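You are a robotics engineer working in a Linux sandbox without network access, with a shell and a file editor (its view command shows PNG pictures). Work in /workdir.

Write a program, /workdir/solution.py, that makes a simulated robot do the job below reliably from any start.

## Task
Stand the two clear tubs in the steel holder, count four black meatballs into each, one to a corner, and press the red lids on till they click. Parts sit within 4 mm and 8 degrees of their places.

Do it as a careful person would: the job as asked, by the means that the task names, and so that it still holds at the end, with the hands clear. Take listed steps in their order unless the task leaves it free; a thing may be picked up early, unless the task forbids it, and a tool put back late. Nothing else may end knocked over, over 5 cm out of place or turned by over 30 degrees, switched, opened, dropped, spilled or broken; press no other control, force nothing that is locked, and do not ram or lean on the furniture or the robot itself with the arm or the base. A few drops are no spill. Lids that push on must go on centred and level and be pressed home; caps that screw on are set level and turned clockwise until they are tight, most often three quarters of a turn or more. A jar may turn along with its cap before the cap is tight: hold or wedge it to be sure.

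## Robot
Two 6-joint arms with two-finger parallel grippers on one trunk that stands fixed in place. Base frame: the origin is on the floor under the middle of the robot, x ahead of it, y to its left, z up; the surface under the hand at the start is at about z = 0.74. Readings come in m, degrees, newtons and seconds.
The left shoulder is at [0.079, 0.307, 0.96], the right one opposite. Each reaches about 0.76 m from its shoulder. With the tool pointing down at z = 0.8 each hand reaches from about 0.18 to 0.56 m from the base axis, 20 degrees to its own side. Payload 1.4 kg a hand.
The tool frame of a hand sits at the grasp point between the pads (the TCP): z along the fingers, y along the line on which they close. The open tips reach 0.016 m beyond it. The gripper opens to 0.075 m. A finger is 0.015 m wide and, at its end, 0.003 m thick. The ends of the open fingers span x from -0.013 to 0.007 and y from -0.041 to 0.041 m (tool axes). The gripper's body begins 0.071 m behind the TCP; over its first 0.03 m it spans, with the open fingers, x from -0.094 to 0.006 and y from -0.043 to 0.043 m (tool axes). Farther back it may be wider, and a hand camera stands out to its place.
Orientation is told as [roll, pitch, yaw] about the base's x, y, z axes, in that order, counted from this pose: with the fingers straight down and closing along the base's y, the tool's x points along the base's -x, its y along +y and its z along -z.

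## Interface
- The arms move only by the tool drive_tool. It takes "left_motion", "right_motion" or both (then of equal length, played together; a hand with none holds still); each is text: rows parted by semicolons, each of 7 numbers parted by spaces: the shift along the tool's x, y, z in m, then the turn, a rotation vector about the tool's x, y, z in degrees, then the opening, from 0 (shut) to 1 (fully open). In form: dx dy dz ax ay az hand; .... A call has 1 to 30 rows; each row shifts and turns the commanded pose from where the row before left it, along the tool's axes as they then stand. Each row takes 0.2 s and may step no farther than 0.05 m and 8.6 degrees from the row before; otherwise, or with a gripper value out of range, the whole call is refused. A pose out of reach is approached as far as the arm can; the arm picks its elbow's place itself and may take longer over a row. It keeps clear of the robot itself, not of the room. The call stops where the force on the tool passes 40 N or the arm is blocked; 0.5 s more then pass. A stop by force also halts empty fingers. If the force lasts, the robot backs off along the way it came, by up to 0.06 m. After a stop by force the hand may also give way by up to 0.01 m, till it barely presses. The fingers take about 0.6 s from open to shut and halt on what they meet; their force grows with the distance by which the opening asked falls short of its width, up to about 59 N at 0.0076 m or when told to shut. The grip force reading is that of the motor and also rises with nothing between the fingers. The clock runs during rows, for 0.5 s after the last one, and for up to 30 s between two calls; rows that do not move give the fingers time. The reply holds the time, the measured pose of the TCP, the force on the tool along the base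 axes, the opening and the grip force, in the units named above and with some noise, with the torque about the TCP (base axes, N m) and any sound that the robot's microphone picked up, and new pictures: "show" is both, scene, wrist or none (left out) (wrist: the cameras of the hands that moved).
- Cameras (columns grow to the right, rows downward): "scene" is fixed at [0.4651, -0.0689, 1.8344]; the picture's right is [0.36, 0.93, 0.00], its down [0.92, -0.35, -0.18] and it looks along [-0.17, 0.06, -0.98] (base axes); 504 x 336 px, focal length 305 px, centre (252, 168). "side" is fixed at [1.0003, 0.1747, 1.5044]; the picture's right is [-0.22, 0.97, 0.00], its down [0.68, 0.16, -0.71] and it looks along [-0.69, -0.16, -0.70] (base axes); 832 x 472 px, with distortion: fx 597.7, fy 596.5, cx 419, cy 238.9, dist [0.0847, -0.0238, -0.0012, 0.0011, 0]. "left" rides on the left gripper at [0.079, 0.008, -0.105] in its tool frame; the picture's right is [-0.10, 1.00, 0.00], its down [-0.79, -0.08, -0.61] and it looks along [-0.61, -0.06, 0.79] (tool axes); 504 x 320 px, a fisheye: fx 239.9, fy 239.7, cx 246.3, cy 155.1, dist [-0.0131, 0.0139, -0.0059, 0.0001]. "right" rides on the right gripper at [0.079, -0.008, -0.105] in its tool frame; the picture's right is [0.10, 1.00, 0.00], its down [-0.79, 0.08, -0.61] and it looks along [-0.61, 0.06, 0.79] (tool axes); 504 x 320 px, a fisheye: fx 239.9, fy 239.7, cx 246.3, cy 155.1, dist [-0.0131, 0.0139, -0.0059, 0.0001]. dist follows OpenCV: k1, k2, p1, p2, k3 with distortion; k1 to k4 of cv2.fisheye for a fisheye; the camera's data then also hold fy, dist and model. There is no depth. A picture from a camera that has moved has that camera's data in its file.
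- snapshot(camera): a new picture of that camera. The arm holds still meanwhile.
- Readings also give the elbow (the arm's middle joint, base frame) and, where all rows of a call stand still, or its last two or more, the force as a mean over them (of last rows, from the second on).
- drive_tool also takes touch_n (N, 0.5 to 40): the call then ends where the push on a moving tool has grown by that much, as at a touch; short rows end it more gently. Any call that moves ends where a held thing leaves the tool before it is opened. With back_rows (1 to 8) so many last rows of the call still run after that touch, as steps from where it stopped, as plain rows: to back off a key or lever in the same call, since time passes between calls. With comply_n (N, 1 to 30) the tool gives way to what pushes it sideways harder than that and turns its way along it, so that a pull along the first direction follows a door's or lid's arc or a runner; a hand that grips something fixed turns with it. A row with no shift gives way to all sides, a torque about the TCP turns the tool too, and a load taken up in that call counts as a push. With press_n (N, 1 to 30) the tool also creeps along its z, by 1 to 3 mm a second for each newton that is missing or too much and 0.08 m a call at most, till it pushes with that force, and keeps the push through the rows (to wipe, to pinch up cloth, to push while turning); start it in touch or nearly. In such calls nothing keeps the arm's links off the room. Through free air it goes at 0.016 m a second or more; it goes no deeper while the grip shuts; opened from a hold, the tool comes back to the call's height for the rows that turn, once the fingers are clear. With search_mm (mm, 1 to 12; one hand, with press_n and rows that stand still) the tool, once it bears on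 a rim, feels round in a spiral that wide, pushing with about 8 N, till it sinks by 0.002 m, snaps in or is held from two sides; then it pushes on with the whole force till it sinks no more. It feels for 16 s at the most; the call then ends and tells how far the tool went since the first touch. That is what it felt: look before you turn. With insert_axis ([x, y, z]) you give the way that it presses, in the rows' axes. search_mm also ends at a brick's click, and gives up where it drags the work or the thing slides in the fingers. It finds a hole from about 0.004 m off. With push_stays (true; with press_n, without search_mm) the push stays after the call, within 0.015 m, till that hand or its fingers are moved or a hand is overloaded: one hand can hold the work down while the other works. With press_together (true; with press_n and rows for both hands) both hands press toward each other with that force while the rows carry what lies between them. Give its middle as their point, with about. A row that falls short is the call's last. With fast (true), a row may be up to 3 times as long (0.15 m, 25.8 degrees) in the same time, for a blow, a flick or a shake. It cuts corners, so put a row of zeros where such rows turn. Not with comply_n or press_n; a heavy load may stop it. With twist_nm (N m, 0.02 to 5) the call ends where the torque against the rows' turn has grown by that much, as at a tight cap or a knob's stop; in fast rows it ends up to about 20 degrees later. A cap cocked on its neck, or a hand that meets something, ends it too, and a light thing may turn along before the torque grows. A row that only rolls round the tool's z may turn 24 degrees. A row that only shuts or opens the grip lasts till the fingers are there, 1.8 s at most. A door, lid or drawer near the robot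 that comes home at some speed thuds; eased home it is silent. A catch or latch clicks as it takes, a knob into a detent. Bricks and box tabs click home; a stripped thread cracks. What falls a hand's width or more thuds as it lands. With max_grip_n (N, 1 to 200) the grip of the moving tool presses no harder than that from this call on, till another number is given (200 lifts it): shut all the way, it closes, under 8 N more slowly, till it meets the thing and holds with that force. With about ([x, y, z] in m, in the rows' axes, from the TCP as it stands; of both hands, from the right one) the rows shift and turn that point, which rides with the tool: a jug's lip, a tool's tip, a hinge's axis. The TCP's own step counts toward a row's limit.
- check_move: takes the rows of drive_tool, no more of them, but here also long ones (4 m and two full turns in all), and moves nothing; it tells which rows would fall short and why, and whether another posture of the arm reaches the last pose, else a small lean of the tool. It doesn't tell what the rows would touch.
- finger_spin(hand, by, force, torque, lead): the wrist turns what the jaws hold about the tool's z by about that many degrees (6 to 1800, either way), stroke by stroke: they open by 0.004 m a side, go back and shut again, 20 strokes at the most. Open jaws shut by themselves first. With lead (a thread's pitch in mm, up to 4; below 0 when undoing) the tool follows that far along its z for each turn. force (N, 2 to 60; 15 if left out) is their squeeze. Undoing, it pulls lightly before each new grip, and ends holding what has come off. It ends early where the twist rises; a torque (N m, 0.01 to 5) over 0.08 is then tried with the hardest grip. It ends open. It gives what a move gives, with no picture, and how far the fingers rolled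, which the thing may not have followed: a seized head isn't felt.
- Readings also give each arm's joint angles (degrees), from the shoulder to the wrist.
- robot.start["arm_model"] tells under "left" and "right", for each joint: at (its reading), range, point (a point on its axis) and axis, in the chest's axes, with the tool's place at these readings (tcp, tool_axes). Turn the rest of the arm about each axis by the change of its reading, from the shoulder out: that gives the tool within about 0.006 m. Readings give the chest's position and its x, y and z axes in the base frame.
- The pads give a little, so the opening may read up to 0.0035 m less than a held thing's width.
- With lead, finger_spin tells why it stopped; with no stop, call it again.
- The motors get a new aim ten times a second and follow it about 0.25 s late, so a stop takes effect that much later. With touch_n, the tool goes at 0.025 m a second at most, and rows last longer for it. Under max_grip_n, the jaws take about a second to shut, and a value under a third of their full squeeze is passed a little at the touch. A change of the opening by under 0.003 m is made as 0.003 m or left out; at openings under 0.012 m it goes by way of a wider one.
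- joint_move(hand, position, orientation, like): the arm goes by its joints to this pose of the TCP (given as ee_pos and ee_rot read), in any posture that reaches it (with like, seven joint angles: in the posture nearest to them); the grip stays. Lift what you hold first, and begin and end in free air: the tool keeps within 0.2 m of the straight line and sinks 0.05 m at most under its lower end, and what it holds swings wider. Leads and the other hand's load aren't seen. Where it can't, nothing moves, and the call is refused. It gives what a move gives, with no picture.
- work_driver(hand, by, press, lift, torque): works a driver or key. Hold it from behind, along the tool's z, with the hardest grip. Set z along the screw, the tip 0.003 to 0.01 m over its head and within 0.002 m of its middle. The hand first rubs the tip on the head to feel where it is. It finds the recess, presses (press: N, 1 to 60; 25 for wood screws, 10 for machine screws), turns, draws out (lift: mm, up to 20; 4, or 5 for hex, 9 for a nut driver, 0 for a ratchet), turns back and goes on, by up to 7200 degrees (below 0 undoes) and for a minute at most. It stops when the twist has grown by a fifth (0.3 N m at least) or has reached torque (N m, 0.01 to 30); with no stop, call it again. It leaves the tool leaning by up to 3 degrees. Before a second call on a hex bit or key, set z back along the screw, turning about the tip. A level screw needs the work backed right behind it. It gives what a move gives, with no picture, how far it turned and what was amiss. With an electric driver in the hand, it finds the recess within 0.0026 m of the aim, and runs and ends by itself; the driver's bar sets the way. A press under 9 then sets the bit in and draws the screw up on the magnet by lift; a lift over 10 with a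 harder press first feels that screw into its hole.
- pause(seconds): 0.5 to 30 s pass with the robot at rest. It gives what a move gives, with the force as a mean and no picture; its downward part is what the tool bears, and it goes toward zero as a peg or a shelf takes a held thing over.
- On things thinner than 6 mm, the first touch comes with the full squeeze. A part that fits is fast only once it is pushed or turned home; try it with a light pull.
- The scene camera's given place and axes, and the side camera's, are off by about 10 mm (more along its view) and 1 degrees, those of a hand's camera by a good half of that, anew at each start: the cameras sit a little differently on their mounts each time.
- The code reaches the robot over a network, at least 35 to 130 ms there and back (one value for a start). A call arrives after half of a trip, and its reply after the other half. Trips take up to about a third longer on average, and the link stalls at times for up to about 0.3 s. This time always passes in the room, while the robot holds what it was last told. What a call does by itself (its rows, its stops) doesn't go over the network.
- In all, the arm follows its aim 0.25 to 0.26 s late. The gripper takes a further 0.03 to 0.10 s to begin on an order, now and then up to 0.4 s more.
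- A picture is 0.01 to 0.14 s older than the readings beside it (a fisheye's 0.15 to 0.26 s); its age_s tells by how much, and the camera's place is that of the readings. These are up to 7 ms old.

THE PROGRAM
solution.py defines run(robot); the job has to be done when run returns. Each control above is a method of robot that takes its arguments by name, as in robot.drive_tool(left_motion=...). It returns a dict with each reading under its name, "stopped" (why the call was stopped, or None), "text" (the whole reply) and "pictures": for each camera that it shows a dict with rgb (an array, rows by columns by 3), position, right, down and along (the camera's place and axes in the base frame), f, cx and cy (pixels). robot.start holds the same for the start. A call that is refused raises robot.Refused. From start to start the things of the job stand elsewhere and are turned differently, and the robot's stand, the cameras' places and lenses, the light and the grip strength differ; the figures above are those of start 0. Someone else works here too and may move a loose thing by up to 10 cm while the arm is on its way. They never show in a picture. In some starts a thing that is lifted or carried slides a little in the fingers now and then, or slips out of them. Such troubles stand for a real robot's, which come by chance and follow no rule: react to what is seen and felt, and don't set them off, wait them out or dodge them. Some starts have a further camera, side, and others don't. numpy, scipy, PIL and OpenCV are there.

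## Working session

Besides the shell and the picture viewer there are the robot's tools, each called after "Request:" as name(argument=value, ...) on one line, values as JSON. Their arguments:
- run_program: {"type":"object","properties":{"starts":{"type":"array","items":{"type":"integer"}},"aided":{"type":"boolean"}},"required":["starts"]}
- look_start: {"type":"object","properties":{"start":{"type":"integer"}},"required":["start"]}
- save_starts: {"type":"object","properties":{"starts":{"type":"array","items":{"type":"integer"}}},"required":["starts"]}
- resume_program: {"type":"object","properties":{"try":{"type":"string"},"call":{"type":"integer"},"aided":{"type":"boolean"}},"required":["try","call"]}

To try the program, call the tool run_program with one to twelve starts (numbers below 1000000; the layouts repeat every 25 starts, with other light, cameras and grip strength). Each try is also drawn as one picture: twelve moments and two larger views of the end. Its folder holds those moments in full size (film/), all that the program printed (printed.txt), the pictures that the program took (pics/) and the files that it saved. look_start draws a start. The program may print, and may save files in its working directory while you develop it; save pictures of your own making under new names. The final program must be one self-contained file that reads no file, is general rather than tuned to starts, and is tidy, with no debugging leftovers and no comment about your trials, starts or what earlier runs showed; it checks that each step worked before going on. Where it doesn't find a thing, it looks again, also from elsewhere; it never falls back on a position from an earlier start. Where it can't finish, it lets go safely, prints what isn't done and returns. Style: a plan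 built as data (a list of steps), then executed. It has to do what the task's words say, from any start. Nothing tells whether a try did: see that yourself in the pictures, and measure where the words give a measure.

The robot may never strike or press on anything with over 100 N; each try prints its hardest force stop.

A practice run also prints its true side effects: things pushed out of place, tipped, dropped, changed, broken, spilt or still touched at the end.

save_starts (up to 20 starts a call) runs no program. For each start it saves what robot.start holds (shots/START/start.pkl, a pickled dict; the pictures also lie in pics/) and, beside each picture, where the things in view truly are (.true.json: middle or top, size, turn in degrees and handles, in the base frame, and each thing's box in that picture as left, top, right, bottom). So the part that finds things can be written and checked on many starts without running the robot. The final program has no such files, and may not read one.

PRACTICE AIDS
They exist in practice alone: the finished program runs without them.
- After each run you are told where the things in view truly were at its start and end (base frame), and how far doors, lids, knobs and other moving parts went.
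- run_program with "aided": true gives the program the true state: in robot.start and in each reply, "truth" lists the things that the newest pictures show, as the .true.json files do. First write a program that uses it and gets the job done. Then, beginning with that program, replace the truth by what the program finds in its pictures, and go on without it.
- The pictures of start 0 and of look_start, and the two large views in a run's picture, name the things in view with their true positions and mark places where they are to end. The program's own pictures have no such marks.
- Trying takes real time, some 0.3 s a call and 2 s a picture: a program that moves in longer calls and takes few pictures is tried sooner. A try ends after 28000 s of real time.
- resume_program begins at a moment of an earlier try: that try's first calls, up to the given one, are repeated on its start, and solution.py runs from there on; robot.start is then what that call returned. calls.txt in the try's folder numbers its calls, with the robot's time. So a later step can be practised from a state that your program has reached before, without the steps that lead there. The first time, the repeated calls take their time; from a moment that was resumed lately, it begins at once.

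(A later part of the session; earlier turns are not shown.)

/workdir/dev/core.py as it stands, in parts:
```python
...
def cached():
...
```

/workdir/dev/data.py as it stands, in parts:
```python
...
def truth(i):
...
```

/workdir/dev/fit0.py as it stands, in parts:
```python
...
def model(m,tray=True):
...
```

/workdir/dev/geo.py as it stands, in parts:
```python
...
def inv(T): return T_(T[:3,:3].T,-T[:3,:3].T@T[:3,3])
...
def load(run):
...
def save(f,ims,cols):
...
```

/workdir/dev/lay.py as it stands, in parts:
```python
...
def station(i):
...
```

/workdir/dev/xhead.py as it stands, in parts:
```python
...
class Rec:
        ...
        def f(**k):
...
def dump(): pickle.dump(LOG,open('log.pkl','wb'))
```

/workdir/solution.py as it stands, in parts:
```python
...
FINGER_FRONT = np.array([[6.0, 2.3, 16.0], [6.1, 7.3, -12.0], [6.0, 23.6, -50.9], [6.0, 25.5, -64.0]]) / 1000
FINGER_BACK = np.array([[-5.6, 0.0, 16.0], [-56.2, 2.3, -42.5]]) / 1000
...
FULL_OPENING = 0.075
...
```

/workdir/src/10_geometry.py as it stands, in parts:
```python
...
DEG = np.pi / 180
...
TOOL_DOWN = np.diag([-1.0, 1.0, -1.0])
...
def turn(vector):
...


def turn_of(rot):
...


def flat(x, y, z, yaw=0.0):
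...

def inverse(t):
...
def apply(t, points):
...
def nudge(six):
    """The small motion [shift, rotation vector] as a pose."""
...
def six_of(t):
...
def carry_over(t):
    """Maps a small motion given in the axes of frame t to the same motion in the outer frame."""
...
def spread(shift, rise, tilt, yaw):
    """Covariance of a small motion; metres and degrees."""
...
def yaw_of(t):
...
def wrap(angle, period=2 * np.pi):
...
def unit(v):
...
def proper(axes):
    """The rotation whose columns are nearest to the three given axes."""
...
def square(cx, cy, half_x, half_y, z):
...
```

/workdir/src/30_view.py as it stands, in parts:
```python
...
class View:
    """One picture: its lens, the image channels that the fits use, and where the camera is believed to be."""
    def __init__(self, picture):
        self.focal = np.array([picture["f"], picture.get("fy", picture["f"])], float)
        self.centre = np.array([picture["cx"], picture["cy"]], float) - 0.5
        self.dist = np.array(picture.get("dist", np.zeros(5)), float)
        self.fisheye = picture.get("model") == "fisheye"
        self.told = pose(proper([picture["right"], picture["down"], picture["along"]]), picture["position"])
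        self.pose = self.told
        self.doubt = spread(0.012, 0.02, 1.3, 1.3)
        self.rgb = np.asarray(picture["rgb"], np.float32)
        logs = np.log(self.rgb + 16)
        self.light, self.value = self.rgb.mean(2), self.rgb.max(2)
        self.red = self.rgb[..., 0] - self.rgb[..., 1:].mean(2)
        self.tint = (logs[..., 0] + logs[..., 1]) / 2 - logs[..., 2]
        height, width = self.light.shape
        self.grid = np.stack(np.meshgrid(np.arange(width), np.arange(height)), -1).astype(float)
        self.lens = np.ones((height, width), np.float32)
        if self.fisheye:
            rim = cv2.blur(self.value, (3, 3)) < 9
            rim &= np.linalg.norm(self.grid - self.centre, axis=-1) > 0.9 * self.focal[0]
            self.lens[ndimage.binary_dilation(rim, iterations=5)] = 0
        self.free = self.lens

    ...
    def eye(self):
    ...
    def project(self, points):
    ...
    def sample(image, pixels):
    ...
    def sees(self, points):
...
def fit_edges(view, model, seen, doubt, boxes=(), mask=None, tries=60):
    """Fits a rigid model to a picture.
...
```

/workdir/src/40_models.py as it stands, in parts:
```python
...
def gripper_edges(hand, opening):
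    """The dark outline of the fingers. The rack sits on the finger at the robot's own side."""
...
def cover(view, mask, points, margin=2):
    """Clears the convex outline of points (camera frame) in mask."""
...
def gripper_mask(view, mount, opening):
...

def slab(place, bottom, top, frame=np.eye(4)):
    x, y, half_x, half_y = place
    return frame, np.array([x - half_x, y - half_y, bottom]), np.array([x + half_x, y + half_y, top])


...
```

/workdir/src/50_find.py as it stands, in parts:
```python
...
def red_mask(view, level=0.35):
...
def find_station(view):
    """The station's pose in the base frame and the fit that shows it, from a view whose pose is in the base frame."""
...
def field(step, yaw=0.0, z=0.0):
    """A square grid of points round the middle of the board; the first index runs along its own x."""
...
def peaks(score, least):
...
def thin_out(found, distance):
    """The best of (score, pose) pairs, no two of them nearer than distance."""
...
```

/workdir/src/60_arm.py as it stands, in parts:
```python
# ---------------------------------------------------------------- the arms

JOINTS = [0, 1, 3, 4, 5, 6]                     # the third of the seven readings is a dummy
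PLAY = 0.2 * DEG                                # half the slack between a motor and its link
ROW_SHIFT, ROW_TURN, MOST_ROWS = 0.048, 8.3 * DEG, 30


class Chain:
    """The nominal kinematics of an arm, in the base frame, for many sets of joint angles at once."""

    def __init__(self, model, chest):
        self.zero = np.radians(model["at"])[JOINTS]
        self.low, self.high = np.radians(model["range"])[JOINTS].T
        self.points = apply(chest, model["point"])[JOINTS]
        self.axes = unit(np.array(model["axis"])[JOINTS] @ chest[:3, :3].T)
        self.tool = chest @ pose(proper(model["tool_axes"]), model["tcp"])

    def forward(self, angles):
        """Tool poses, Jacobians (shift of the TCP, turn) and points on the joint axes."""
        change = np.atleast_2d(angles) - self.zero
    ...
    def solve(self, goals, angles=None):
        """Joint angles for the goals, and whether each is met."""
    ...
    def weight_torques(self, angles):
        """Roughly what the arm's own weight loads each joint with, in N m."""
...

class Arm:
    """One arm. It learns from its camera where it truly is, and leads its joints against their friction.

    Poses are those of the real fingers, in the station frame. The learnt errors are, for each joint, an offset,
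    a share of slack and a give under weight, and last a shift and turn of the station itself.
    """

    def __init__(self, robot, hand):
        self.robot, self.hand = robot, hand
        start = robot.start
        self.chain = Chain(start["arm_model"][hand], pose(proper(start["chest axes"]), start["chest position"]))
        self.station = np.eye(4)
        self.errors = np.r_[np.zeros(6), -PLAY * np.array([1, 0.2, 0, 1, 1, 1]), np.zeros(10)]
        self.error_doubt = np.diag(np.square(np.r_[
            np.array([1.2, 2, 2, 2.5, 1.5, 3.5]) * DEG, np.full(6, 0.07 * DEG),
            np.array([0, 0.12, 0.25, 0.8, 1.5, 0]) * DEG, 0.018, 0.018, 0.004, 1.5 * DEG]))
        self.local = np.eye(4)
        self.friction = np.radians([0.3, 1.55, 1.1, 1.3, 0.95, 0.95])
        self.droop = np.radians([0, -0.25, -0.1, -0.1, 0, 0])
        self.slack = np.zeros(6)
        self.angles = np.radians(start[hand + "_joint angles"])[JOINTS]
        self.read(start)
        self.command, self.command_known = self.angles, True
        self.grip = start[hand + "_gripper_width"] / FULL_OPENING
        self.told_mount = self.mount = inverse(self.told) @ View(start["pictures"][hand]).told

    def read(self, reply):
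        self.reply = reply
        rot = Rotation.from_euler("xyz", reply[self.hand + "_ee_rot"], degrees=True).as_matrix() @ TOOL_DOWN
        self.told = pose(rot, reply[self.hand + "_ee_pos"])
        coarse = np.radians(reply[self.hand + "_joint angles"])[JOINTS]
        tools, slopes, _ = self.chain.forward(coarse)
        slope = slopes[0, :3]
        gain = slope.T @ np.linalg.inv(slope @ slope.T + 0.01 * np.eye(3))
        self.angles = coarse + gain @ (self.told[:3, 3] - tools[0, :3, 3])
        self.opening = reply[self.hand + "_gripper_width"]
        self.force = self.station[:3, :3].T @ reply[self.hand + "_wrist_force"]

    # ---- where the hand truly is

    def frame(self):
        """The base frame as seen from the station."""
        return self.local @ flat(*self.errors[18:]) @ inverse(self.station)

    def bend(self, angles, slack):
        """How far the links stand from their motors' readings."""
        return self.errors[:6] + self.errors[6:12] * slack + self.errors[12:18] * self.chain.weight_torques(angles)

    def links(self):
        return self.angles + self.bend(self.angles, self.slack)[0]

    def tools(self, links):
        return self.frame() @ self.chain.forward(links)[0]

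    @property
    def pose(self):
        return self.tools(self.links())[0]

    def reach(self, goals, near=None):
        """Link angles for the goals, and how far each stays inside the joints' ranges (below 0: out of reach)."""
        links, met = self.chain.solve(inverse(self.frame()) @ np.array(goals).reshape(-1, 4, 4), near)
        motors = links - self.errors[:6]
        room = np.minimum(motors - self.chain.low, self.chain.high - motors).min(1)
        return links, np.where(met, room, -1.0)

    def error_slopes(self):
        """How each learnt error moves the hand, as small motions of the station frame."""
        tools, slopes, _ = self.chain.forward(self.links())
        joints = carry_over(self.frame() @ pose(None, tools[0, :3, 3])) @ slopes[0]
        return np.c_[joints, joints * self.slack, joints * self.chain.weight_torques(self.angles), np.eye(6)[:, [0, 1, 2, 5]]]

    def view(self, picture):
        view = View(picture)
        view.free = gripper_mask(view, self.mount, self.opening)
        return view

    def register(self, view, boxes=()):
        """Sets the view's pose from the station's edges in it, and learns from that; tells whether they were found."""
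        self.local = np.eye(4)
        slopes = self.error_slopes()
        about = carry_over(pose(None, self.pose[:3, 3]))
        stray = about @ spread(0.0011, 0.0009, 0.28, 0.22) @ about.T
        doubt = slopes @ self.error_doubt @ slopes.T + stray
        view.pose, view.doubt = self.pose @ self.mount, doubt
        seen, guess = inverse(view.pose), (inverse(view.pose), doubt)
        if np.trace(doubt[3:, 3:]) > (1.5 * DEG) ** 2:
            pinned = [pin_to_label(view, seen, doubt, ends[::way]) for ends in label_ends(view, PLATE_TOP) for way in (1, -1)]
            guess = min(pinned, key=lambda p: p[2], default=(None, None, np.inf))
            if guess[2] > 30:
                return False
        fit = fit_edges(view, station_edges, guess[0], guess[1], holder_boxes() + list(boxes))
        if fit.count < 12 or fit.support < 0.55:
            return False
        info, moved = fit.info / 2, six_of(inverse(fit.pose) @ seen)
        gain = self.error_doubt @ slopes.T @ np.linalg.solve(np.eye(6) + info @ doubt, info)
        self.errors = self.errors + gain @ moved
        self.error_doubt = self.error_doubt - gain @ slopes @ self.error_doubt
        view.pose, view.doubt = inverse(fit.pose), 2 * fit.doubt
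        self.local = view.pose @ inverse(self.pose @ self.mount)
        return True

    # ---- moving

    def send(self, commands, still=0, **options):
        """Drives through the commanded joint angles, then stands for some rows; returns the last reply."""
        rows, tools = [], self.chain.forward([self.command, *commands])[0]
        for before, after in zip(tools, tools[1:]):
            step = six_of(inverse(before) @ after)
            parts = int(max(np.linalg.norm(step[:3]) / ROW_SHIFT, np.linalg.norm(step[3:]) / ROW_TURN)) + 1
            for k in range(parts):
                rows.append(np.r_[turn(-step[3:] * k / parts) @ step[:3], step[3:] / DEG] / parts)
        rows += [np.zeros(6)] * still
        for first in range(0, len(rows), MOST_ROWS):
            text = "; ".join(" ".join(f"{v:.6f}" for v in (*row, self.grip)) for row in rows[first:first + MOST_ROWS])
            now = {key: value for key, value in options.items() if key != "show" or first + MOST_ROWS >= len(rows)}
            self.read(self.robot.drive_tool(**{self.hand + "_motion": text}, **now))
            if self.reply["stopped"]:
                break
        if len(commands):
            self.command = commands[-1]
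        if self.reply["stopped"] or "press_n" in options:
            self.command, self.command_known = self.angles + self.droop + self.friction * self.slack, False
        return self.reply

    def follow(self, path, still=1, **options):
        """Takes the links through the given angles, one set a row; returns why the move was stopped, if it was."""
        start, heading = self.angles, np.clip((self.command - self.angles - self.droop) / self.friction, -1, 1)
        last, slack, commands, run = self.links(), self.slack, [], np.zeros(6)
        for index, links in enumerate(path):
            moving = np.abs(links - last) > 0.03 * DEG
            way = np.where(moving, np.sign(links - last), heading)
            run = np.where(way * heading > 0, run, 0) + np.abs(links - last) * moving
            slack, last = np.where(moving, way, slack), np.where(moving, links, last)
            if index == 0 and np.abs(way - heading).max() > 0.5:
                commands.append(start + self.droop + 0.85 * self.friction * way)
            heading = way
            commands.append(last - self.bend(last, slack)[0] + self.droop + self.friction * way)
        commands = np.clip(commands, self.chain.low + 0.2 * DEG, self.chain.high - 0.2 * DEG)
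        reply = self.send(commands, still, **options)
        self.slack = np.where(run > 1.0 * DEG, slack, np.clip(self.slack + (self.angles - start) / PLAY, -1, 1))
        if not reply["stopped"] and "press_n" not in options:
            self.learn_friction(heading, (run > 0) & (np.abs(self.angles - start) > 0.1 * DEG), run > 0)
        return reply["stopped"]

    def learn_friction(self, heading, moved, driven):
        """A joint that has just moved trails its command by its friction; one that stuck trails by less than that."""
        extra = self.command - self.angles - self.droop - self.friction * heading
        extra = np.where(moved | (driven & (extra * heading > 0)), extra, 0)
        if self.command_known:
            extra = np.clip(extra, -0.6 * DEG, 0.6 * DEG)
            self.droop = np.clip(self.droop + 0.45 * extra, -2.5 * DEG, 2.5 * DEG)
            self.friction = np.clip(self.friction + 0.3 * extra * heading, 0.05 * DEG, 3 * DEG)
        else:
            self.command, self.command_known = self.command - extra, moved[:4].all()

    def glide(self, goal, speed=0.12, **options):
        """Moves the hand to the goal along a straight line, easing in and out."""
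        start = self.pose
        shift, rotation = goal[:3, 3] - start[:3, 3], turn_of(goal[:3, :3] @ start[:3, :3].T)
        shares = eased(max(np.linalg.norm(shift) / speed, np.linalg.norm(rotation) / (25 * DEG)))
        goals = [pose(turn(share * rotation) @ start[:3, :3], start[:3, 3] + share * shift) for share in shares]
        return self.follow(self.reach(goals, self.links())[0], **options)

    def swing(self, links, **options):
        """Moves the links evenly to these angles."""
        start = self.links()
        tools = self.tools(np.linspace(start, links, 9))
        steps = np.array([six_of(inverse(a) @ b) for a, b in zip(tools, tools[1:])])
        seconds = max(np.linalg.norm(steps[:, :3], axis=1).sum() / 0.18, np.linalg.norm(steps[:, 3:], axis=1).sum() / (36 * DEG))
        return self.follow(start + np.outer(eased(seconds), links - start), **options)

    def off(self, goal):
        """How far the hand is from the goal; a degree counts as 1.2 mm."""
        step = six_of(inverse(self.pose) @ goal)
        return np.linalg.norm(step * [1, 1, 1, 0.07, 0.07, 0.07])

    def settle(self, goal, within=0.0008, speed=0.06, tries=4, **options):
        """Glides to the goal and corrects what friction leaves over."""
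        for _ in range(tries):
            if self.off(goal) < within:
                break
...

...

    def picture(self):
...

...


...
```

```bash
cd /workdir; python - <<'E'
s=open('/workdir/src/60_arm.py').read()
i=s.index('class Chain'); j=s.index('class Arm:')
chain=s[i:j]
chain=chain.replace('''        self.tool = chest @ pose(proper(model["tool_axes"]), model["tcp"])
''','''        self.tool = chest @ pose(proper(model["tool_axes"]), model["tcp"])
        upper, fore = unit(np.diff(self.points[1:4], axis=0))
        self.low[2] = max(self.low[2], self.zero[2] - np.arccos(upper @ fore) + 8 * DEG)    # never quite stretched
''')
head='''# ---------------------------------------------------------------- the arms

JOINTS = [0, 1, 3, 4, 5, 6]                     # the third of the seven readings is a dummy
ROW_SHIFT, ROW_TURN, MOST_ROWS = 0.048, 8.3 * DEG, 30
PLAY = 0.2 * DEG                                # half the slack between a motor and its link
# A joint trails its command by its droop and its friction, and creeps no finer than in steps of its slip.
DROOP = np.radians([0, -0.32, -0.2, -0.05, 0, 0])
FRICTION = np.radians([0.33, 1.53, 1.03, 1.12, 0.88, 0.85])
FRICTION_BY_LOAD = np.radians([0, 0.11, 0.15, 0, 0, 0])
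SLIP = np.radians([0.22, 0.5, 0.45, 0.35, 0.25, 0.35])
STIFFNESS = np.array([80.0, 80, 80, 10, 10, 10])    # N m a radian


'''
arm='''class Arm:
    """One arm. It learns from its camera where it truly is, and leads its joints against their friction.

    Poses are those of the real fingers, in the station frame. The learnt errors are, for each joint, an offset,
    a share of slack and a give under weight, and last a shift and turn of the station itself.
    """

    def __init__(self, robot, hand):
        self.robot, self.hand = robot, hand
        start = robot.start
        self.chain = Chain(start["arm_model"][hand], pose(proper(start["chest axes"]), start["chest position"]))
        self.station, self.local = np.eye(4), np.eye(4)
        self.errors = np.r_[np.zeros(6), -PLAY * np.array([1, 0.2, 0, 1, 1, 1]), np.zeros(10)]
        self.error_doubt = np.diag(np.square(np.r_[
            np.array([1.2, 2, 2, 2.5, 1.5, 3.5]) * DEG, np.full(6, 0.07 * DEG),
            np.array([0, 0.12, 0.25, 0.8, 1.5, 0]) * DEG, 0.018, 0.018, 0.004, 1.5 * DEG]))
        self.slack, self.more_friction = np.zeros(6), np.zeros(6)
        self.read(start)
        self.command, self.command_doubt = self.angles, np.full(6, (0.15 * DEG) ** 2)
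        self.grip = self.opening / FULL_OPENING
        self.mount = inverse(self.told) @ View(start["pictures"][hand]).told
        self.held = None

    def read(self, reply):
        self.reply = reply
        rot = Rotation.from_euler("xyz", reply[self.hand + "_ee_rot"], degrees=True).as_matrix() @ TOOL_DOWN
        self.told = pose(rot, reply[self.hand + "_ee_pos"])
        coarse = np.radians(reply[self.hand + "_joint angles"])[JOINTS]
        tools, slopes, _ = self.chain.forward(coarse)
        slope = slopes[0, :3]
        gain = slope.T @ np.linalg.inv(slope @ slope.T + 0.01 * np.eye(3))
        self.angles = coarse + gain @ (self.told[:3, 3] - tools[0, :3, 3])
        self.opening = reply[self.hand + "_gripper_width"]
        self.force = self.station[:3, :3].T @ reply[self.hand + "_wrist_force"]

    # ---- where the hand truly is

    def frame(self):
        """The base frame as seen from the station."""
        return self.local @ flat(*self.errors[18:]) @ inverse(self.station)

    def bend(self, angles, slack):
        """How far the links stand from their motors' readings."""
        return self.errors[:6] + self.errors[6:12] * slack + self.errors[12:18] * self.chain.weight_torques(angles)[0]

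    def links(self):
        return self.angles + self.bend(self.angles, self.slack)

    def tools(self, links):
        return self.frame() @ self.chain.forward(links)[0]

    @property
    def pose(self):
        return self.tools(self.links())[0]

    def slopes(self):
        """How each joint shifts and turns the TCP, along the station's axes."""
        return np.kron(np.eye(2), self.frame()[:3, :3]) @ self.chain.forward(self.links())[1][0]

    def reach(self, goals, near=None):
        """Link angles for the goals, and how far each stays inside the joints' ranges (below 0: out of reach)."""
        links, met = self.chain.solve(inverse(self.frame()) @ np.array(goals).reshape(-1, 4, 4), near)
        motors = links - self.errors[:6]
        room = np.minimum(motors - self.chain.low, self.chain.high - motors).min(1)
        return links, np.where(met, room, -1.0)

    def spheres(self, links, opening, load=()):
        """Centres and radii of spheres that enclose the forearm, the hand and its load, in each of these postures."""
        tools, _, points = self.chain.forward(links)
        hand = np.array([*hand_spheres(opening, self.mount[:3, 3]), *load])
        forearm = np.linspace(points[:, 2], points[:, 3], 6, axis=1)
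        centres = np.concatenate([hand[:, :3] @ tools[:, :3, :3].transpose(0, 2, 1) + tools[:, None, :3, 3],
                                  forearm, points[:, 4:5]], 1)
        return apply(self.frame(), centres), np.r_[hand[:, 3], np.full(7, 0.05)]

    def view(self):
        """What the hand's camera shows now, placed by the arm's readings."""
        if self.hand not in self.reply["pictures"]:
            self.send([], 1, show="wrist")
        view = View(self.reply["pictures"][self.hand])
        view.free = gripper_mask(view, self.mount, self.opening)
        self.local = np.eye(4)
        joints = carry_over(pose(None, self.pose[:3, 3]))
        stray = joints @ spread(0.0011, 0.0009, 0.28, 0.22) @ joints.T
        joints = joints @ self.slopes()
        self.error_slopes = np.c_[joints, joints * self.slack, joints * self.chain.weight_torques(self.angles),
                                  np.eye(6)[:, [0, 1, 2, 5]]]
        view.pose = self.pose @ self.mount
        view.doubt = self.error_slopes @ self.error_doubt @ self.error_slopes.T + stray
        return view

    def learn_place(self, view, fit):
        """Corrects the newest view, and what is known of the arm, by a fit of the station's edges."""
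        info, wrong = fit.info / 2, six_of(inverse(view.pose @ fit.pose))
        gain = self.error_doubt @ self.error_slopes.T @ np.linalg.solve(np.eye(6) + info @ view.doubt, info)
        self.errors = self.errors + gain @ wrong
        self.error_doubt = self.error_doubt - gain @ self.error_slopes @ self.error_doubt
        view.pose, view.doubt = inverse(fit.pose), 2 * fit.doubt
        self.local = view.pose @ inverse(self.pose @ self.mount)

    def find_mount(self):
        """Finds how the camera really sits on the hand from the outline of the fingers at two openings."""
        seen, to_tool = inverse(self.mount), carry_over(self.mount)
        doubt = to_tool @ spread(0.004, 0.0075, 0.4, 0.4) @ to_tool.T
        info, pull, found = np.linalg.inv(doubt), np.zeros(6), 0
        for opening in (0.03, FULL_OPENING):
            self.set_fingers(opening, show="wrist")
            view = self.view()
            fit = fit_edges(view, lambda eye: gripper_edges(self.hand, self.opening), seen, doubt, mask=view.lens)
            if fit.support > 0.6:
                info, pull, found = info + fit.info, pull + fit.pull, found + 1
        if found == 2:
            self.mount = inverse(seen @ nudge(np.linalg.solve(info, pull)))
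        return found == 2

    # ---- moving

    def friction(self, angles):
        return FRICTION + self.more_friction + FRICTION_BY_LOAD * self.chain.weight_torques(angles)[0]

    def send(self, commands, still=0, **options):
        """Drives through the commanded joint angles, then stands for some rows; tells why it stopped, if it did."""
        commands = np.clip(np.reshape(commands, (-1, 6)), self.chain.low - 2 * DEG, self.chain.high)
        rows, tools = [], self.chain.forward([self.command, *commands])[0]
        for before, after in zip(tools, tools[1:]):
            step = six_of(inverse(before) @ after)
            parts = int(max(np.linalg.norm(step[:3]) / ROW_SHIFT, np.linalg.norm(step[3:]) / ROW_TURN)) + 1
            for k in range(parts):
                rows.append(np.r_[turn(-step[3:] * k / parts) @ step[:3], step[3:] / DEG] / parts)
        rows += [np.zeros(6)] * still
        for first in range(0, len(rows), MOST_ROWS):
            text = "; ".join(" ".join(f"{v:.6f}" for v in (*row, self.grip)) for row in rows[first:first + MOST_ROWS])
            now = {key: value for key, value in options.items() if key != "show" or first + MOST_ROWS >= len(rows)}
            self.read(self.robot.drive_tool(**{self.hand + "_motion": text}, **now))
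            if self.reply["stopped"]:
                break
        if len(commands):
            self.command = commands[-1]
            if self.reply["stopped"]:
                self.command, self.command_doubt = self.angles + DROOP, np.full(6, (2 * DEG) ** 2)
        return self.reply["stopped"]

    def follow(self, path, free=True, show=False):
        """Takes the links through the given angles, one set a row. Moves through free air teach it the friction."""
        start, friction = self.angles, self.friction(self.angles)
        heading = np.clip((self.command - start - DROOP) / friction, -0.75, 0.75)
        last, slack, commands, run = self.links(), self.slack, [], np.zeros(6)
        for links in path:
            moving = np.abs(links - last) > 0.03 * DEG
            way = np.where(moving, np.sign(links - last), heading)
            run = np.where(way * heading > 0, run, 0) + np.abs(links - last) * moving
            slack, last = np.where(moving, way, slack), np.where(moving, links, last)
            if not commands and np.abs(way - heading).max() > 0.5:
                commands.append(start + DROOP + 0.85 * friction * way)
            heading = way
            commands.append(last - self.bend(last, slack) + DROOP + self.friction(last) * way)
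        stuck = (run > 0) & (np.abs(commands[-1] - self.command) < 0.15 * DEG) & (heading * (self.command - start - DROOP) > friction)
        commands[-1] = np.where(stuck, self.command + 0.15 * DEG * heading, commands[-1])
        stopped = self.send(commands, 2 if show else 1, **({"show": "wrist"} if show else {}))
        self.slack = np.where(run > 1.0 * DEG, slack, np.clip(self.slack + (self.angles - start) / PLAY, -1, 1))
        if free and not stopped and np.linalg.norm(self.force) < 9:
            self.learn_lag(heading, run > 0, np.abs(self.angles - start) > SLIP)
        return stopped

    def learn_lag(self, heading, driven, moved):
        """A joint that has just moved trails its command by its friction; what is left over is an error of belief."""
        extra = self.command - self.angles - DROOP - self.friction(self.angles) * heading
        extra = np.where(driven & (moved | (extra * heading > 1.5 * SLIP)), extra, 0)
        doubt = self.command_doubt + (0.1 * SLIP) ** 2 + np.maximum(np.abs(extra) - 1.0 * DEG, 0) ** 2 * 4
        gain = np.where(extra != 0, doubt / (doubt + (0.55 * SLIP) ** 2), 0)
        self.command, self.command_doubt = self.command - gain * extra, doubt * (1 - gain)
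        self.more_friction = np.clip(self.more_friction + 0.08 * (1 - gain) * extra * heading, -0.25 * FRICTION, 0.25 * FRICTION)

    def line(self, start, goal, speed):
        """Link angles, one set a row, that take the hand straight from the posture start to the pose goal."""
        origin = self.tools(start)[0]
        shift, rotation = goal[:3, 3] - origin[:3, 3], turn_of(goal[:3, :3] @ origin[:3, :3].T)
        shares = eased(max(np.linalg.norm(shift) / speed, np.linalg.norm(rotation) / (25 * DEG)))
        return self.reach([pose(turn(s * rotation) @ origin[:3, :3], origin[:3, 3] + s * shift) for s in shares], start)[0]

    def arc(self, start, end):
        """Link angles, one set a row, that take all joints evenly from one posture to another."""
        tools = self.tools(np.linspace(start, end, 9))
        steps = np.array([six_of(inverse(a) @ b) for a, b in zip(tools, tools[1:])])
        shift, rotation = np.linalg.norm(steps.reshape(-1, 2, 3), axis=2).sum(0)
        return start + np.outer(eased(max(shift / 0.18, rotation / (36 * DEG))), end - start)

    def glide(self, goal, speed=0.08, **options):
        return self.follow(self.line(self.links(), goal, speed), **options)

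    def miss(self, goal):
        """The shift and turn that would bring the hand to the goal, along the station's axes."""
        now = self.pose
        return np.r_[goal[:3, 3] - now[:3, 3], turn_of(goal[:3, :3] @ now[:3, :3].T)]

    def trim(self, goal, within, tries=7):
        """Brings the hand within the six tolerances of the goal, stirring as few joints as will do; tells whether it is."""
        for left in range(tries, -1, -1):
            miss, slopes = self.miss(goal) / within, self.slopes() / within[:, None]
            if np.abs(miss).max() < 1 or not left:
                break
            choices = []
            for chosen in np.array(list(itertools.product((0, 1), repeat=6)))[1:]:
                part = slopes * chosen
                step = np.linalg.solve(part.T @ part + np.eye(6) * (0.3 / DEG) ** 2, part.T @ miss)
                least = SLIP - np.abs(self.errors[6:12] * (np.sign(step) - self.slack))
                step = np.sign(step) * np.maximum(np.abs(step), np.maximum(least, 0.05 * DEG)) * chosen
                choices.append((np.sum((miss - slopes @ step) ** 2) + np.sum((0.42 * SLIP * part) ** 2), step))
            step = min(choices, key=lambda choice: choice[0])[1]
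            rows = 1 + int(np.abs(step).max() / (1.2 * DEG))
            if self.follow(np.linspace(self.links(), self.links() + step, rows + 1)[1:]):
                return False
        return np.abs(miss).max() < 1

    def push(self, goal, force, rows=4):
        """Aims the soft joints so far past the goal that the hand, once held up there, pushes with this force."""
        links = self.reach(goal, self.links())[0][0]
        torques = self.slopes()[:3].T @ force
        aim = links - self.bend(links, self.slack) + DROOP + torques / STIFFNESS + self.friction(links) * np.tanh(torques / STIFFNESS / FRICTION)
        return self.send(np.linspace(self.command, aim, rows + 1)[1:], 2)

    def relax(self):
        """Takes all strain off the joints, so that the hand neither pushes nor springs when it lets go."""
        return self.send(np.linspace(self.command, self.angles + DROOP, 3)[1:])

    def set_fingers(self, opening, force=200, **options):
        self.grip = float(np.clip(opening / FULL_OPENING, 0, 1))
        self.send([], 2, max_grip_n=force, **options)


def eased(seconds):
    """The share of a move that is done after each row, gentle at its start and at its end."""
    rows = int(seconds / 0.2 + 1.8)
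    speeds = np.minimum(1, np.minimum((np.arange(rows) + 1) / 1.5, (rows - np.arange(rows)) / 2.5))
    return np.cumsum(speeds) / speeds.sum()


'''
open('/workdir/src/60_arm.py','w').write(head+chain+arm)
s=open('/workdir/src/40_models.py').read()
s=s.replace('''def slab(''','''def hand_spheres(opening, camera):
    """Spheres (x, y, z, radius) in tool axes that enclose the fingers, the gripper's body and its camera."""
    spheres = []
    for z in (0.0148, 0.011, 0.006, 0.0, -0.008, -0.018, -0.03, -0.042, -0.054):
        radius = np.interp(-z, -FINGER_FRONT[:, 2], FINGER_FRONT[:, 1]) / 2
        front, back = FINGER_FRONT[0, 0] - radius, np.interp(-z, -FINGER_BACK[:, 2], FINGER_BACK[:, 0]) + radius
        for x, side in itertools.product(np.linspace(front, back, int((front - back) / 0.014) + 3), (1, -1)):
            spheres.append((x, side * (opening / 2 + radius), z, radius))
    body = itertools.product(np.linspace(-0.079, -0.005, 4), np.linspace(-0.031, 0.031, 4))
    spheres += [(x, y, -0.082, 0.02) for x, y in body] + [(-0.045, 0, z, 0.042) for z in (-0.125, -0.165)]
    stalk = np.linspace([-0.005, 0, -0.145], camera + [0, 0, -0.015], 5)
    return spheres + [(*point, 0.012) for point in stalk] + [(*(camera + [0.005, 0, -0.007]), 0.023)]


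def slab(''')
open('/workdir/src/40_models.py','w').write(s)
E
cat >> src/50_find.py <<'E'
def line_sums(image, axis, length):
    return ndimage.uniform_filter1d(image, length, axis=1 - axis)


def tub_score(view, yaw, step):
    """How much each point of the turned field looks like the middle of an upright tub turned by yaw."""
    half, length, total = round(TUB_HALF / step), int(0.052 / step) | 1, 0
    layers = []
    for z in (0.001, TUB_HEIGHT):
        pixels = view.project(field(step, yaw, z))
        both = cv2.GaussianBlur(np.dstack([view.tint, np.log(view.light + 16)]), (0, 0), 0.7)
        layers.append((view.sample(both, pixels), view.sample(view.free, pixels) > 0.99))
    ways = unit(field(step, yaw) - view.eye) @ turn([0, 0, yaw])
    for axis in (0, 1):
        slopes = []
        for image, clear in layers:
            clear = ndimage.minimum_filter1d(clear, 5, axis=axis)
            slope = np.tanh(ndimage.gaussian_filter1d(image, 0.8, axis=axis, order=1) / TUB_SLOPE) * clear[..., None]
            slopes.append(line_sums(slope, axis, length))
        for side in (1, -1):
            low, high = (np.roll(side * slope, -side * half, axis) for slope in slopes)
            far = np.tanh(np.roll(side * ways[..., axis], -side * half, axis) / 0.1)
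            outer, inner = (np.where(far[..., None] > 0, a, b) for a, b in ((high, low), (low, high)))
            total = total - outer[..., 0] + TW[0] * np.abs(far) * inner[..., 0] + TW[1] * np.abs(outer[..., 1]) + TW[2] * np.abs(far * inner[..., 1])
        image, clear = layers[0]
        rib = -ndimage.gaussian_filter1d(image, 1.0, axis=axis, order=2) / TUB_RIDGE
        rib = line_sums(np.tanh(rib) * ndimage.minimum_filter1d(clear, 5, axis=axis)[..., None], axis, length)
        total = total + TW[3] * rib[..., 0] + TW[4] * np.abs(rib[..., 1])
    return total / 8


TUB_SLOPE, TUB_RIDGE, TW = np.array([0.006, 0.012]), np.array([0.003, 0.006]), [0.6, 0.5, 0.3, 1.0, 1.0]


def lid_score(view, yaw, step):
    """How much each point of the turned field looks like the middle of a lid turned by yaw."""
    pixels = view.project(field(step, yaw, LID_PLATE))
    red = view.sample(red_mask(view).astype(np.float32), pixels)
    plain = view.sample(view.free, pixels) - red
    sizes = [int((2 * LID_HALF + more) / step) | 1 for more in (-0.004, 0.006, 0.02)]
    inside, near, far = (cv2.boxFilter(plain, -1, (size, size), normalize=False) for size in sizes)
    ringed = (far - near) / (sizes[2] ** 2 - sizes[1] ** 2)
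    return cv2.blur(red, (sizes[0], sizes[0])) * (0.4 + 0.6 * ringed) - 2 * inside / sizes[0] ** 2


def find_squares(views, score, least, step=0.002):
    """(score, pose) of the places and turns at which the score, summed over the views, peaks."""
    found = []
    for yaw in np.arange(0, 90, 6) * DEG:
        total, spots = sum(score(view, yaw, step) for view in views), field(step, yaw)
        found += [(total[i, j], flat(*spots[i, j], yaw)) for i, j in peaks(total, max(least, 0.45 * total.max()))]
    return thin_out(sorted(found, key=lambda pair: -pair[0])[:400], 0.04)


E
cat > dev/t_find.py <<'E'
from core import *
from lay import station
import time
def fixed_views():
    out=[]
    for i in range(25):
        S=data.start(i); F=station(i); T=data.truth(i)
        class R: start=S
        for c in('scene','side'):
            v=View(S['pictures'][c])
            for h in('left','right'):
                A=Arm(R,h); C,r=A.spheres(A.angles,.075); C=apply(inverse(v.told),C[0]); P=A.chain.forward(A.angles)[2][0]
                C=np.r_[C,apply(inverse(v.told),np.linspace(P[0],P[2],6))]; r=np.r_[r,[.05]*6]
                v.free=v.free.copy()
                for p,q in zip(C,r):
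                    if p[2]>.1: cv2.circle(v.free,tuple(v.pixels(p).round().astype(int).tolist()),int((q+.015)*v.focal[0]/p[2]),0,-1)
            G,fit=find_station(v)
            if G is None: print(i,c,'no station'); continue
            v.pose=inverse(fit.pose)
            b=slab(*SHELF); cover(v,v.free,apply(inverse(v.told),list(itertools.product(*zip(b[1],b[2])))),5)
            out.append(dict(start=i,cam=c,pic=S['pictures'][c],pose=v.pose,free=v.free>0,truth=[(t['name'],apply(inverse(F),t['centre']),(t.get('yaw',0)+135)*DEG,t.get('tilt',0)) for t in T]))
    return out
pickle.dump(fixed_views(),open('fixed.pkl','wb'))
E
cat >> dev/core.py <<'E'
def fixed(cam=None):
    out=[I for I in pickle.load(open('/workdir/dev/fixed.pkl','rb')) if cam in(None,I['cam'])]
    for I in out: v=I['view']=View(I['pic']); v.pose=I['pose']; v.doubt=spread(.0015,.001,.2,.2); v.free=I['free'].astype(np.float32)
    return out
E
cat > dev/t_tub.py <<'E'
from core import *
import time
for I in fixed('scene'):
    v=I['view']; o=[]
    for name,sc,least in(('portion',tub_score,.1),('lid',lid_score,.3)):
        t0=time.time(); Fd=find_squares([v],sc,least); T=[t for t in I['truth'] if name in t[0]]; hit=set()
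        for t in T:
            m=[k for k,(s,p) in enumerate(Fd) if np.linalg.norm(p[:2,3]-t[1][:2])<.012]
            vis=v.sees(square(*t[1][:2],.03,.03,.01)).sum()
            if m: hit.add(m[0]); s,p=Fd[m[0]]; o.append('#%d %.2f e%.0f/%.0f v%d'%(m[0],s,np.linalg.norm(p[:2,3]-t[1][:2])*1e3,abs(wrap(yaw_of(p)-t[2],np.pi/2))/DEG,vis))
            else: o.append('MISS v%d'%vis)
        o.append('false '+' '.join(['%.2f(%d,%d)'%(s,*p[:2,3]*1e3) for k,(s,p) in enumerate(Fd) if k not in hit][:1])+' |')
    print(I['start'],' '.join(o))
E
cd dev; export OMP_NUM_THREADS=1; python t_find.py; time python t_tub.py
```

```text
1 scene no station
12 side no station
15 scene no station
17 side no station
0 MISS v4 MISS v4 false 0.83(180,22) | #1 0.99 e1/0 v4 #0 0.99 e0/2 v4 false 0.69(-233,110) |
2 #4 0.65 e1/0 v4 MISS v1 false 0.71(126,41) | #0 0.88 e1/0 v3 #1 0.69 e6/0 v2 false 0.69(-235,110) |
3 #7 0.68 e1/1 v4 #0 0.88 e2/2 v4 false 0.82(161,-88) | #0 0.97 e1/0 v4 #1 0.89 e3/0 v4 false 0.69(-236,107) |
4 #2 0.76 e2/1 v4 #4 0.65 e1/1 v3 false 0.80(156,-90) | #0 0.99 e2/0 v4 #1 0.87 e3/1 v4 false 0.68(-236,107) |
5 #1 0.79 e2/2 v4 #0 0.93 e3/0 v4 false 0.71(-240,126) | #1 0.97 e3/0 v4 #0 0.98 e1/0 v4 false 0.64(-224,-46) |
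6 MISS v1 MISS v0 false 0.77(157,-80) | #0 0.90 e0/0 v3 #1 0.78 e6/2 v3 false 0.66(-235,110) |
7 #0 0.81 e2/2 v4 MISS v2 false 0.74(185,36) | #1 0.97 e2/0 v4 #0 0.98 e2/1 v4 false 0.62(-224,-46) |
8 #0 0.80 e1/1 v4 #1 0.79 e1/1 v4 false 0.70(-239,91) | #3 0.59 e7/0 v2 MISS v0 false 0.70(-235,110) |
9 MISS v0 MISS v0 false 0.69(-249,91) | #0 0.68 e5/0 v3 MISS v1 false 0.65(-236,107) |
10 #0 0.83 e1/3 v4 #2 0.76 e3/4 v4 false 0.80(182,60) | MISS v1 #0 0.99 e2/2 v4 false 0.64(-266,95) |
11 #2 0.79 e1/0 v4 #0 0.86 e2/2 v4 false 0.80(156,55) | #1 0.98 e0/0 v4 #0 1.00 e2/0 v4 false 0.65(-233,114) |
12 #0 0.93 e1/4 v4 MISS v1 false 0.82(-137,-238) | MISS v2 #4 0.44 e7/3 v3 false 0.69(-237,111) |
13 #1 0.90 e0/0 v4 #0 0.92 e3/1 v4 false 0.84(-365,-26) | #1 1.00 e1/0 v4 #0 1.00 e1/2 v4 false 0.67(-232,112) |
14 #2 0.81 e2/2 v4 #3 0.81 e3/3 v4 false 0.84(160,54) | #1 0.99 e1/0 v4 #0 0.99 e1/0 v4 false 0.63(-223,-2) |
16 #14 0.57 e1/2 v3 #6 0.69 e1/0 v4 false 0.91(-402,-33) | #1 0.93 e1/0 v4 #0 0.99 e1/0 v4 false 0.70(-229,107) |
17 #3 0.72 e0/2 v4 #0 0.88 e1/0 v4 false 0.82(160,49) | #1 0.99 e0/1 v4 #0 0.99 e1/0 v4 false 0.55(-224,-46) |
18 #5 0.71 e1/0 v4 #3 0.75 e2/0 v4 false 0.86(162,-88) | #0 0.98 e3/0 v4 #4 0.58 e7/2 v2 false 0.69(-236,109) |
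19 MISS v0 MISS v3 false 0.67(-234,115) | MISS v2 MISS v0 false 0.64(-265,94) |
20 #0 0.93 e2/0 v3 #1 0.88 e0/3 v4 false 0.81(-215,57) | #0 1.00 e2/0 v4 #1 1.00 e3/2 v4 false 0.71(-230,109) |
21 #2 0.70 e2/2 v4 #0 0.73 e1/0 v4 false 0.72(-267,-47) | MISS v1 MISS v0 false 0.67(-233,114) |
22 #3 0.77 e1/0 v4 #1 0.87 e2/0 v4 false 0.87(152,65) | #1 0.98 e1/1 v4 #0 0.99 e3/1 v4 false 0.58(-224,-44) |
23 #2 0.80 e2/1 v4 #1 0.83 e1/2 v4 false 0.90(158,-78) | #1 0.99 e1/0 v4 #0 1.00 e1/0 v4 false 0.64(-232,-48) |
24 MISS v2 #2 0.65 e2/0 v3 false 0.83(156,-76) | #1 0.92 e0/0 v4 #0 0.93 e2/2 v4 false 0.63(-228,-46) |
real	1m9.209s
user	1m3.093s
sys	0m8.030s
```

```bash
cd /workdir; python - <<'E'
s=open('/workdir/src/50_find.py').read()
s=s.replace('''    layers = []
    for z''','''    layers, plain = [], view.free * (cv2.dilate(red_mask(view, 0.25).astype(np.float32), np.ones((5, 5))) == 0)
    for z''').replace('view.sample(view.free, pixels) > 0.99))','view.sample(plain, pixels) > 0.99))')
open('/workdir/src/50_find.py','w').write(s)
E
cd dev; cat > t_tub.py <<'E'
from core import *
import core,sys
from multiprocessing import Pool
V=fixed('scene')+fixed('side')[::2]
def one(a):
    k,tw,sl,rg=a; core.TW[:]=tw; core.TUB_SLOPE[:]=sl; core.TUB_RIDGE[:]=rg
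    I=V[k]; v=I['view']; Fd=find_squares([v],tub_score,.05); T=[t for t in I['truth'] if 'portion' in t[0]]; hit=set(); o=[]
    for t in T:
        m=[k for k,(s,p) in enumerate(Fd) if np.linalg.norm(p[:2,3]-t[1][:2])<.012]
        hit|=set(m)
        if v.sees(square(*t[1][:2],.03,.03,.01)).all(): o.append(Fd[m[0]][0] if m else 0)
    return o,[(s,*(p[:2,3]*1e3).round()) for k,(s,p) in enumerate(Fd) if k not in hit][0]
if __name__=='__main__':
  with Pool(2) as P:
    for a in(([.6,.5,.3,1,1],[.006,.012],[.003,.006]),([.6,.0,.0,1,0],[.006,.012],[.003,.006]),([.6,.5,.3,1,1],[.003,.006],[.0015,.003]),([.6,.5,.3,1.5,1.5],[.003,.012],[.0015,.006])):
        R=P.map(one,[(k,*a) for k in range(len(V))]); m=np.array([x/f[0] for o,f in R for x in o]); print(a,np.percentile(m,[0,5,10,25,50]),(m<1).sum(),len(m))
        if a[0][1]==.5 and a[1][0]==.006: print([(V[k]['start'],V[k]['cam'][1],np.round(o,2).tolist(),np.round(f,2).tolist()) for k,(o,f) in enumerate(R) if o and min(o)<1.25*f[0]])
E
export OMP_NUM_THREADS=1; time python t_tub.py
```

```text
([0.6, 0.5, 0.3, 1, 1], [0.006, 0.012], [0.003, 0.006]) [0.88 1.01 1.09 1.19 1.32] 3 56
[(0, 'c', [0.48, 0.53], [0.54, 162.0, -210.0]), (2, 'c', [0.65], [0.63, 101.0, 160.0]), (3, 'c', [0.68, 0.88], [0.77, 63.0, 78.0]), (4, 'c', [0.76], [0.64, -119.0, -352.0]), (7, 'c', [0.81], [0.68, 93.0, 161.0]), (10, 'c', [0.83, 0.76], [0.62, 59.0, 120.0]), (11, 'c', [0.79, 0.86], [0.65, -51.0, 44.0]), (12, 'c', [0.93], [0.82, -137.0, -238.0]), (18, 'c', [0.71, 0.75], [0.6, -51.0, -289.0]), (21, 'c', [0.7, 0.73], [0.6, 107.0, -208.0]), (22, 'c', [0.77, 0.87], [0.72, -49.0, 44.0]), (23, 'c', [0.8, 0.83], [0.68, -59.0, 50.0]), (2, 'i', [1.13, 0.89], [0.72, 29.0, 106.0]), (4, 'i', [0.75, 0.87], [0.74, 9.0, 18.0]), (8, 'i', [0.98, 0.86], [0.71, 37.0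, 16.0]), (10, 'i', [0.97, 0.78], [0.7, 71.0, 18.0]), (15, 'i', [1.02, 0.88], [0.72, 33.0, 6.0]), (18, 'i', [0.9, 0.83], [0.68, -7.0, 117.0]), (24, 'i', [1.04, 0.79], [0.65, 51.0, 80.0])]
([0.6, 0.0, 0.0, 1, 0], [0.006, 0.012], [0.003, 0.006]) [0.79 0.92 1.01 1.27 1.54] 6 56
([0.6, 0.5, 0.3, 1, 1], [0.003, 0.006], [0.0015, 0.003]) [1.   1.08 1.13 1.27 1.38] 0 56
([0.6, 0.5, 0.3, 1.5, 1.5], [0.003, 0.012], [0.0015, 0.006]) [0.86 0.95 1.03 1.19 1.32] 4 56
real	3m15.624s
user	5m36.221s
sys	0m4.012s
```

```bash
cd /workdir; sed -i 's/TUB_SLOPE, TUB_RIDGE, TW = .*/TUB_SLOPE, TUB_RIDGE, TW = np.array([0.003, 0.006]), np.array([0.0015, 0.003]), [0.6, 0.5, 0.3, 1.0, 1.0]/' src/50_find.py; cd dev; cat > t_tub2.py <<'E'
from core import *
import core,sys
from multiprocessing import Pool
V=[I for I in cached() if any('portion' in t[0] and I['view'].sees(square(*t[1][:2],.03,.03,.01)).all() for t in I['truth'])][::3]
def one(k):
    I=V[k]; v=I['view']; Fd=find_squares([v],tub_score,.05); T=[t for t in I['truth'] if 'portion' in t[0]]; hit=set(); o=[]
    def sup(p):
        f=fit_edges(v,tub_edges,inverse(v.pose)@p,spread(.002,.001,.5,3),tries=20); return '%.2f/%d/%.0f'%(f.support,f.count,f.score)
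    for t in T:
        m=[k for k,(s,p) in enumerate(Fd) if np.linalg.norm(p[:2,3]-t[1][:2])<.015]
        hit|=set(m)
        if v.sees(square(*t[1][:2],.03,.03,.01)).all(): o.append('%.2f d%.2f t%d %s'%(Fd[m[0]][0] if m else 0,np.linalg.norm(v.eye-t[1]),t[3],sup(Fd[m[0]][1]) if m else ''))
    s,p=[f for k,f in enumerate(Fd) if k not in hit][0]
    return '%d %s | false %.2f (%d,%d) %s'%(I['start'],' ; '.join(o),s,*p[:2,3]*1e3,sup(p))
if __name__=='__main__':
  with Pool(2) as P: print('\n'.join(P.map(one,range(len(V)))))
E
export OMP_NUM_THREADS=1; time python t_tub2.py
```

```text
1 1.10 d0.29 t0 0.63/64/67 | false 0.81 (-60,0) 0.52/70/62
1 0.83 d0.32 t15 0.34/53/30 | false 0.92 (54,-16) 0.40/53/39
1 0.78 d0.30 t15 0.42/51/33 | false 0.82 (54,-16) 0.38/53/35
1 1.24 d0.24 t0 0.70/82/94 | false 1.00 (44,85) 0.43/68/44
1 0.85 d0.28 t15 0.44/55/34 | false 0.84 (42,123) 0.52/46/40
1 1.10 d0.29 t0 0.66/64/69 | false 1.01 (-57,-16) 0.42/76/51
1 1.17 d0.25 t0 0.73/78/94 | false 0.73 (40,85) 0.34/65/38
1 0.81 d0.30 t15 0.38/54/32 | false 0.80 (56,-18) 0.38/68/44
1 1.22 d0.27 t0 0.69/69/77 | false 0.84 (60,19) 0.52/85/76
1 0.81 d0.35 t15 0.41/55/34 | false 0.78 (40,85) 0.31/75/40
1 1.35 d0.28 t0 0.69/66/73 | false 0.90 (62,123) 0.39/51/32
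1 1.29 d0.30 t0 0.73/62/73 | false 0.86 (68,135) 0.36/86/56
1 0.00 d0.34 t15  | false 0.78 (-117,-138) 0.41/47/31
7 1.07 d0.21 t0 0.46/76/56 | false 0.90 (38,0) 0.49/88/71
7 1.13 d0.24 t0 0.72/73/91 | false 0.77 (52,2) 0.42/82/49
7 0.99 d0.26 t0 0.44/70/49 | false 0.86 (-51,3) 0.54/78/73
7 1.12 d0.27 t0 0.73/58/73 | false 0.85 (50,-22) 0.48/66/53
7 1.09 d0.40 t0 0.64/39/41 ; 1.19 d0.31 t0 0.66/53/58 | false 0.88 (-29,9) 0.54/51/49
7 1.13 d0.35 t0 0.60/43/45 | false 0.90 (60,5) 0.49/73/60
7 1.25 d0.23 t0 0.56/82/73 | false 0.74 (74,-194) 0.29/62/27
7 1.27 d0.28 t0 0.66/57/63 | false 0.74 (-17,11) 0.31/53/26
7 1.27 d0.24 t0 0.62/70/71 | false 0.86 (54,3) 0.34/82/44
7 1.22 d0.27 t0 0.71/60/71 | false 0.83 (52,-20) 0.36/60/39
16 1.09 d0.19 t0 0.70/104/118 | false 0.69 (40,69) 0.32/49/23
16 1.05 d0.27 t0 0.58/62/55 | false 0.73 (50,-16) 0.31/59/30
16 0.98 d0.25 t0 0.67/48/53 | false 0.62 (-61,-114) 0.29/53/21
16 1.33 d0.24 t0 0.69/80/89 | false 0.72 (-7,7) 0.26/83/33
16 1.18 d0.23 t0 0.60/70/66 | false 0.93 (58,-18) 0.38/91/55
16 1.15 d0.22 t0 0.69/63/70 | false 0.87 (-59,-16) 0.38/81/43
16 1.22 d0.28 t0 0.70/63/69 | false 0.86 (-23,19) 0.49/62/53
16 1.12 d0.25 t0 0.70/62/75 | false 0.81 (52,1) 0.36/84/44
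16 1.36 d0.27 t0 0.69/61/70 ; 1.04 d0.20 t0 0.68/75/81 | false 0.76 (-27,11) 0.35/77/36
16 1.20 d0.31 t0 0.67/53/61 | false 0.80 (-25,7) 0.38/62/36
16 1.15 d0.33 t0 0.72/45/56 | false 0.73 (-26,56) 0.40/55/30
16 1.13 d0.28 t0 0.65/53/60 | false 0.74 (-73,-218) 0.28/57/24
16 1.36 d0.36 t0 0.75/47/58 | false 0.83 (-29,17) 0.43/54/38
6 1.29 d0.25 t0 0.66/67/68 | false 0.74 (6,-126) 0.33/73/33
real	1m0.105s
user	1m36.122s
sys	0m7.018s
```

```bash
cd /workdir; python - <<'E'
s=open('/workdir/src/30_view.py').read()
s=s.replace('''        self.rgb = np.asarray(picture["rgb"], np.float32)
        logs''','''        rgb = np.asarray(picture["rgb"], np.float32)
        grey = rgb[(rgb.min(2) > 0.6 * rgb.max(2)) & (rgb.min(2) > 40) & (rgb.max(2) < 245)]
        cast = np.median(grey / grey.mean(1, keepdims=True), 0) if len(grey) else np.ones(3, np.float32)
        self.rgb = rgb / cast
        logs''')
open('/workdir/src/30_view.py','w').write(s)
E
cd dev; cat > v5.py <<'E'
from core import *
L,P=load('005_start16'); ims=[]
idx=[35,48,66,78]
for i in idx:
    v=View(L[i][2]['pictures']['right']); t=cv2.GaussianBlur(v.tint,(0,0),.7)
    ims+=[cv2.resize(np.clip(v.rgb,0,255).astype(np.uint8)[:260,100:400],None,fx=1.6,fy=1.6),cv2.resize(np.dstack([np.clip(128+t*1200,0,255).astype(np.uint8)]*3)[:260,100:400],None,fx=1.6,fy=1.6)]
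V=cached()
for I in(V[3],V[20],V[50],V[135]):
    v=I['view']; t=cv2.GaussianBlur(v.tint,(0,0),.7); ims.append(np.dstack([np.clip(128+t*1200,0,255).astype(np.uint8)]*3)[:,10:490])
save('/tmp/a.png',ims,4)
E
python v5.py
```

```text
(no output)
```

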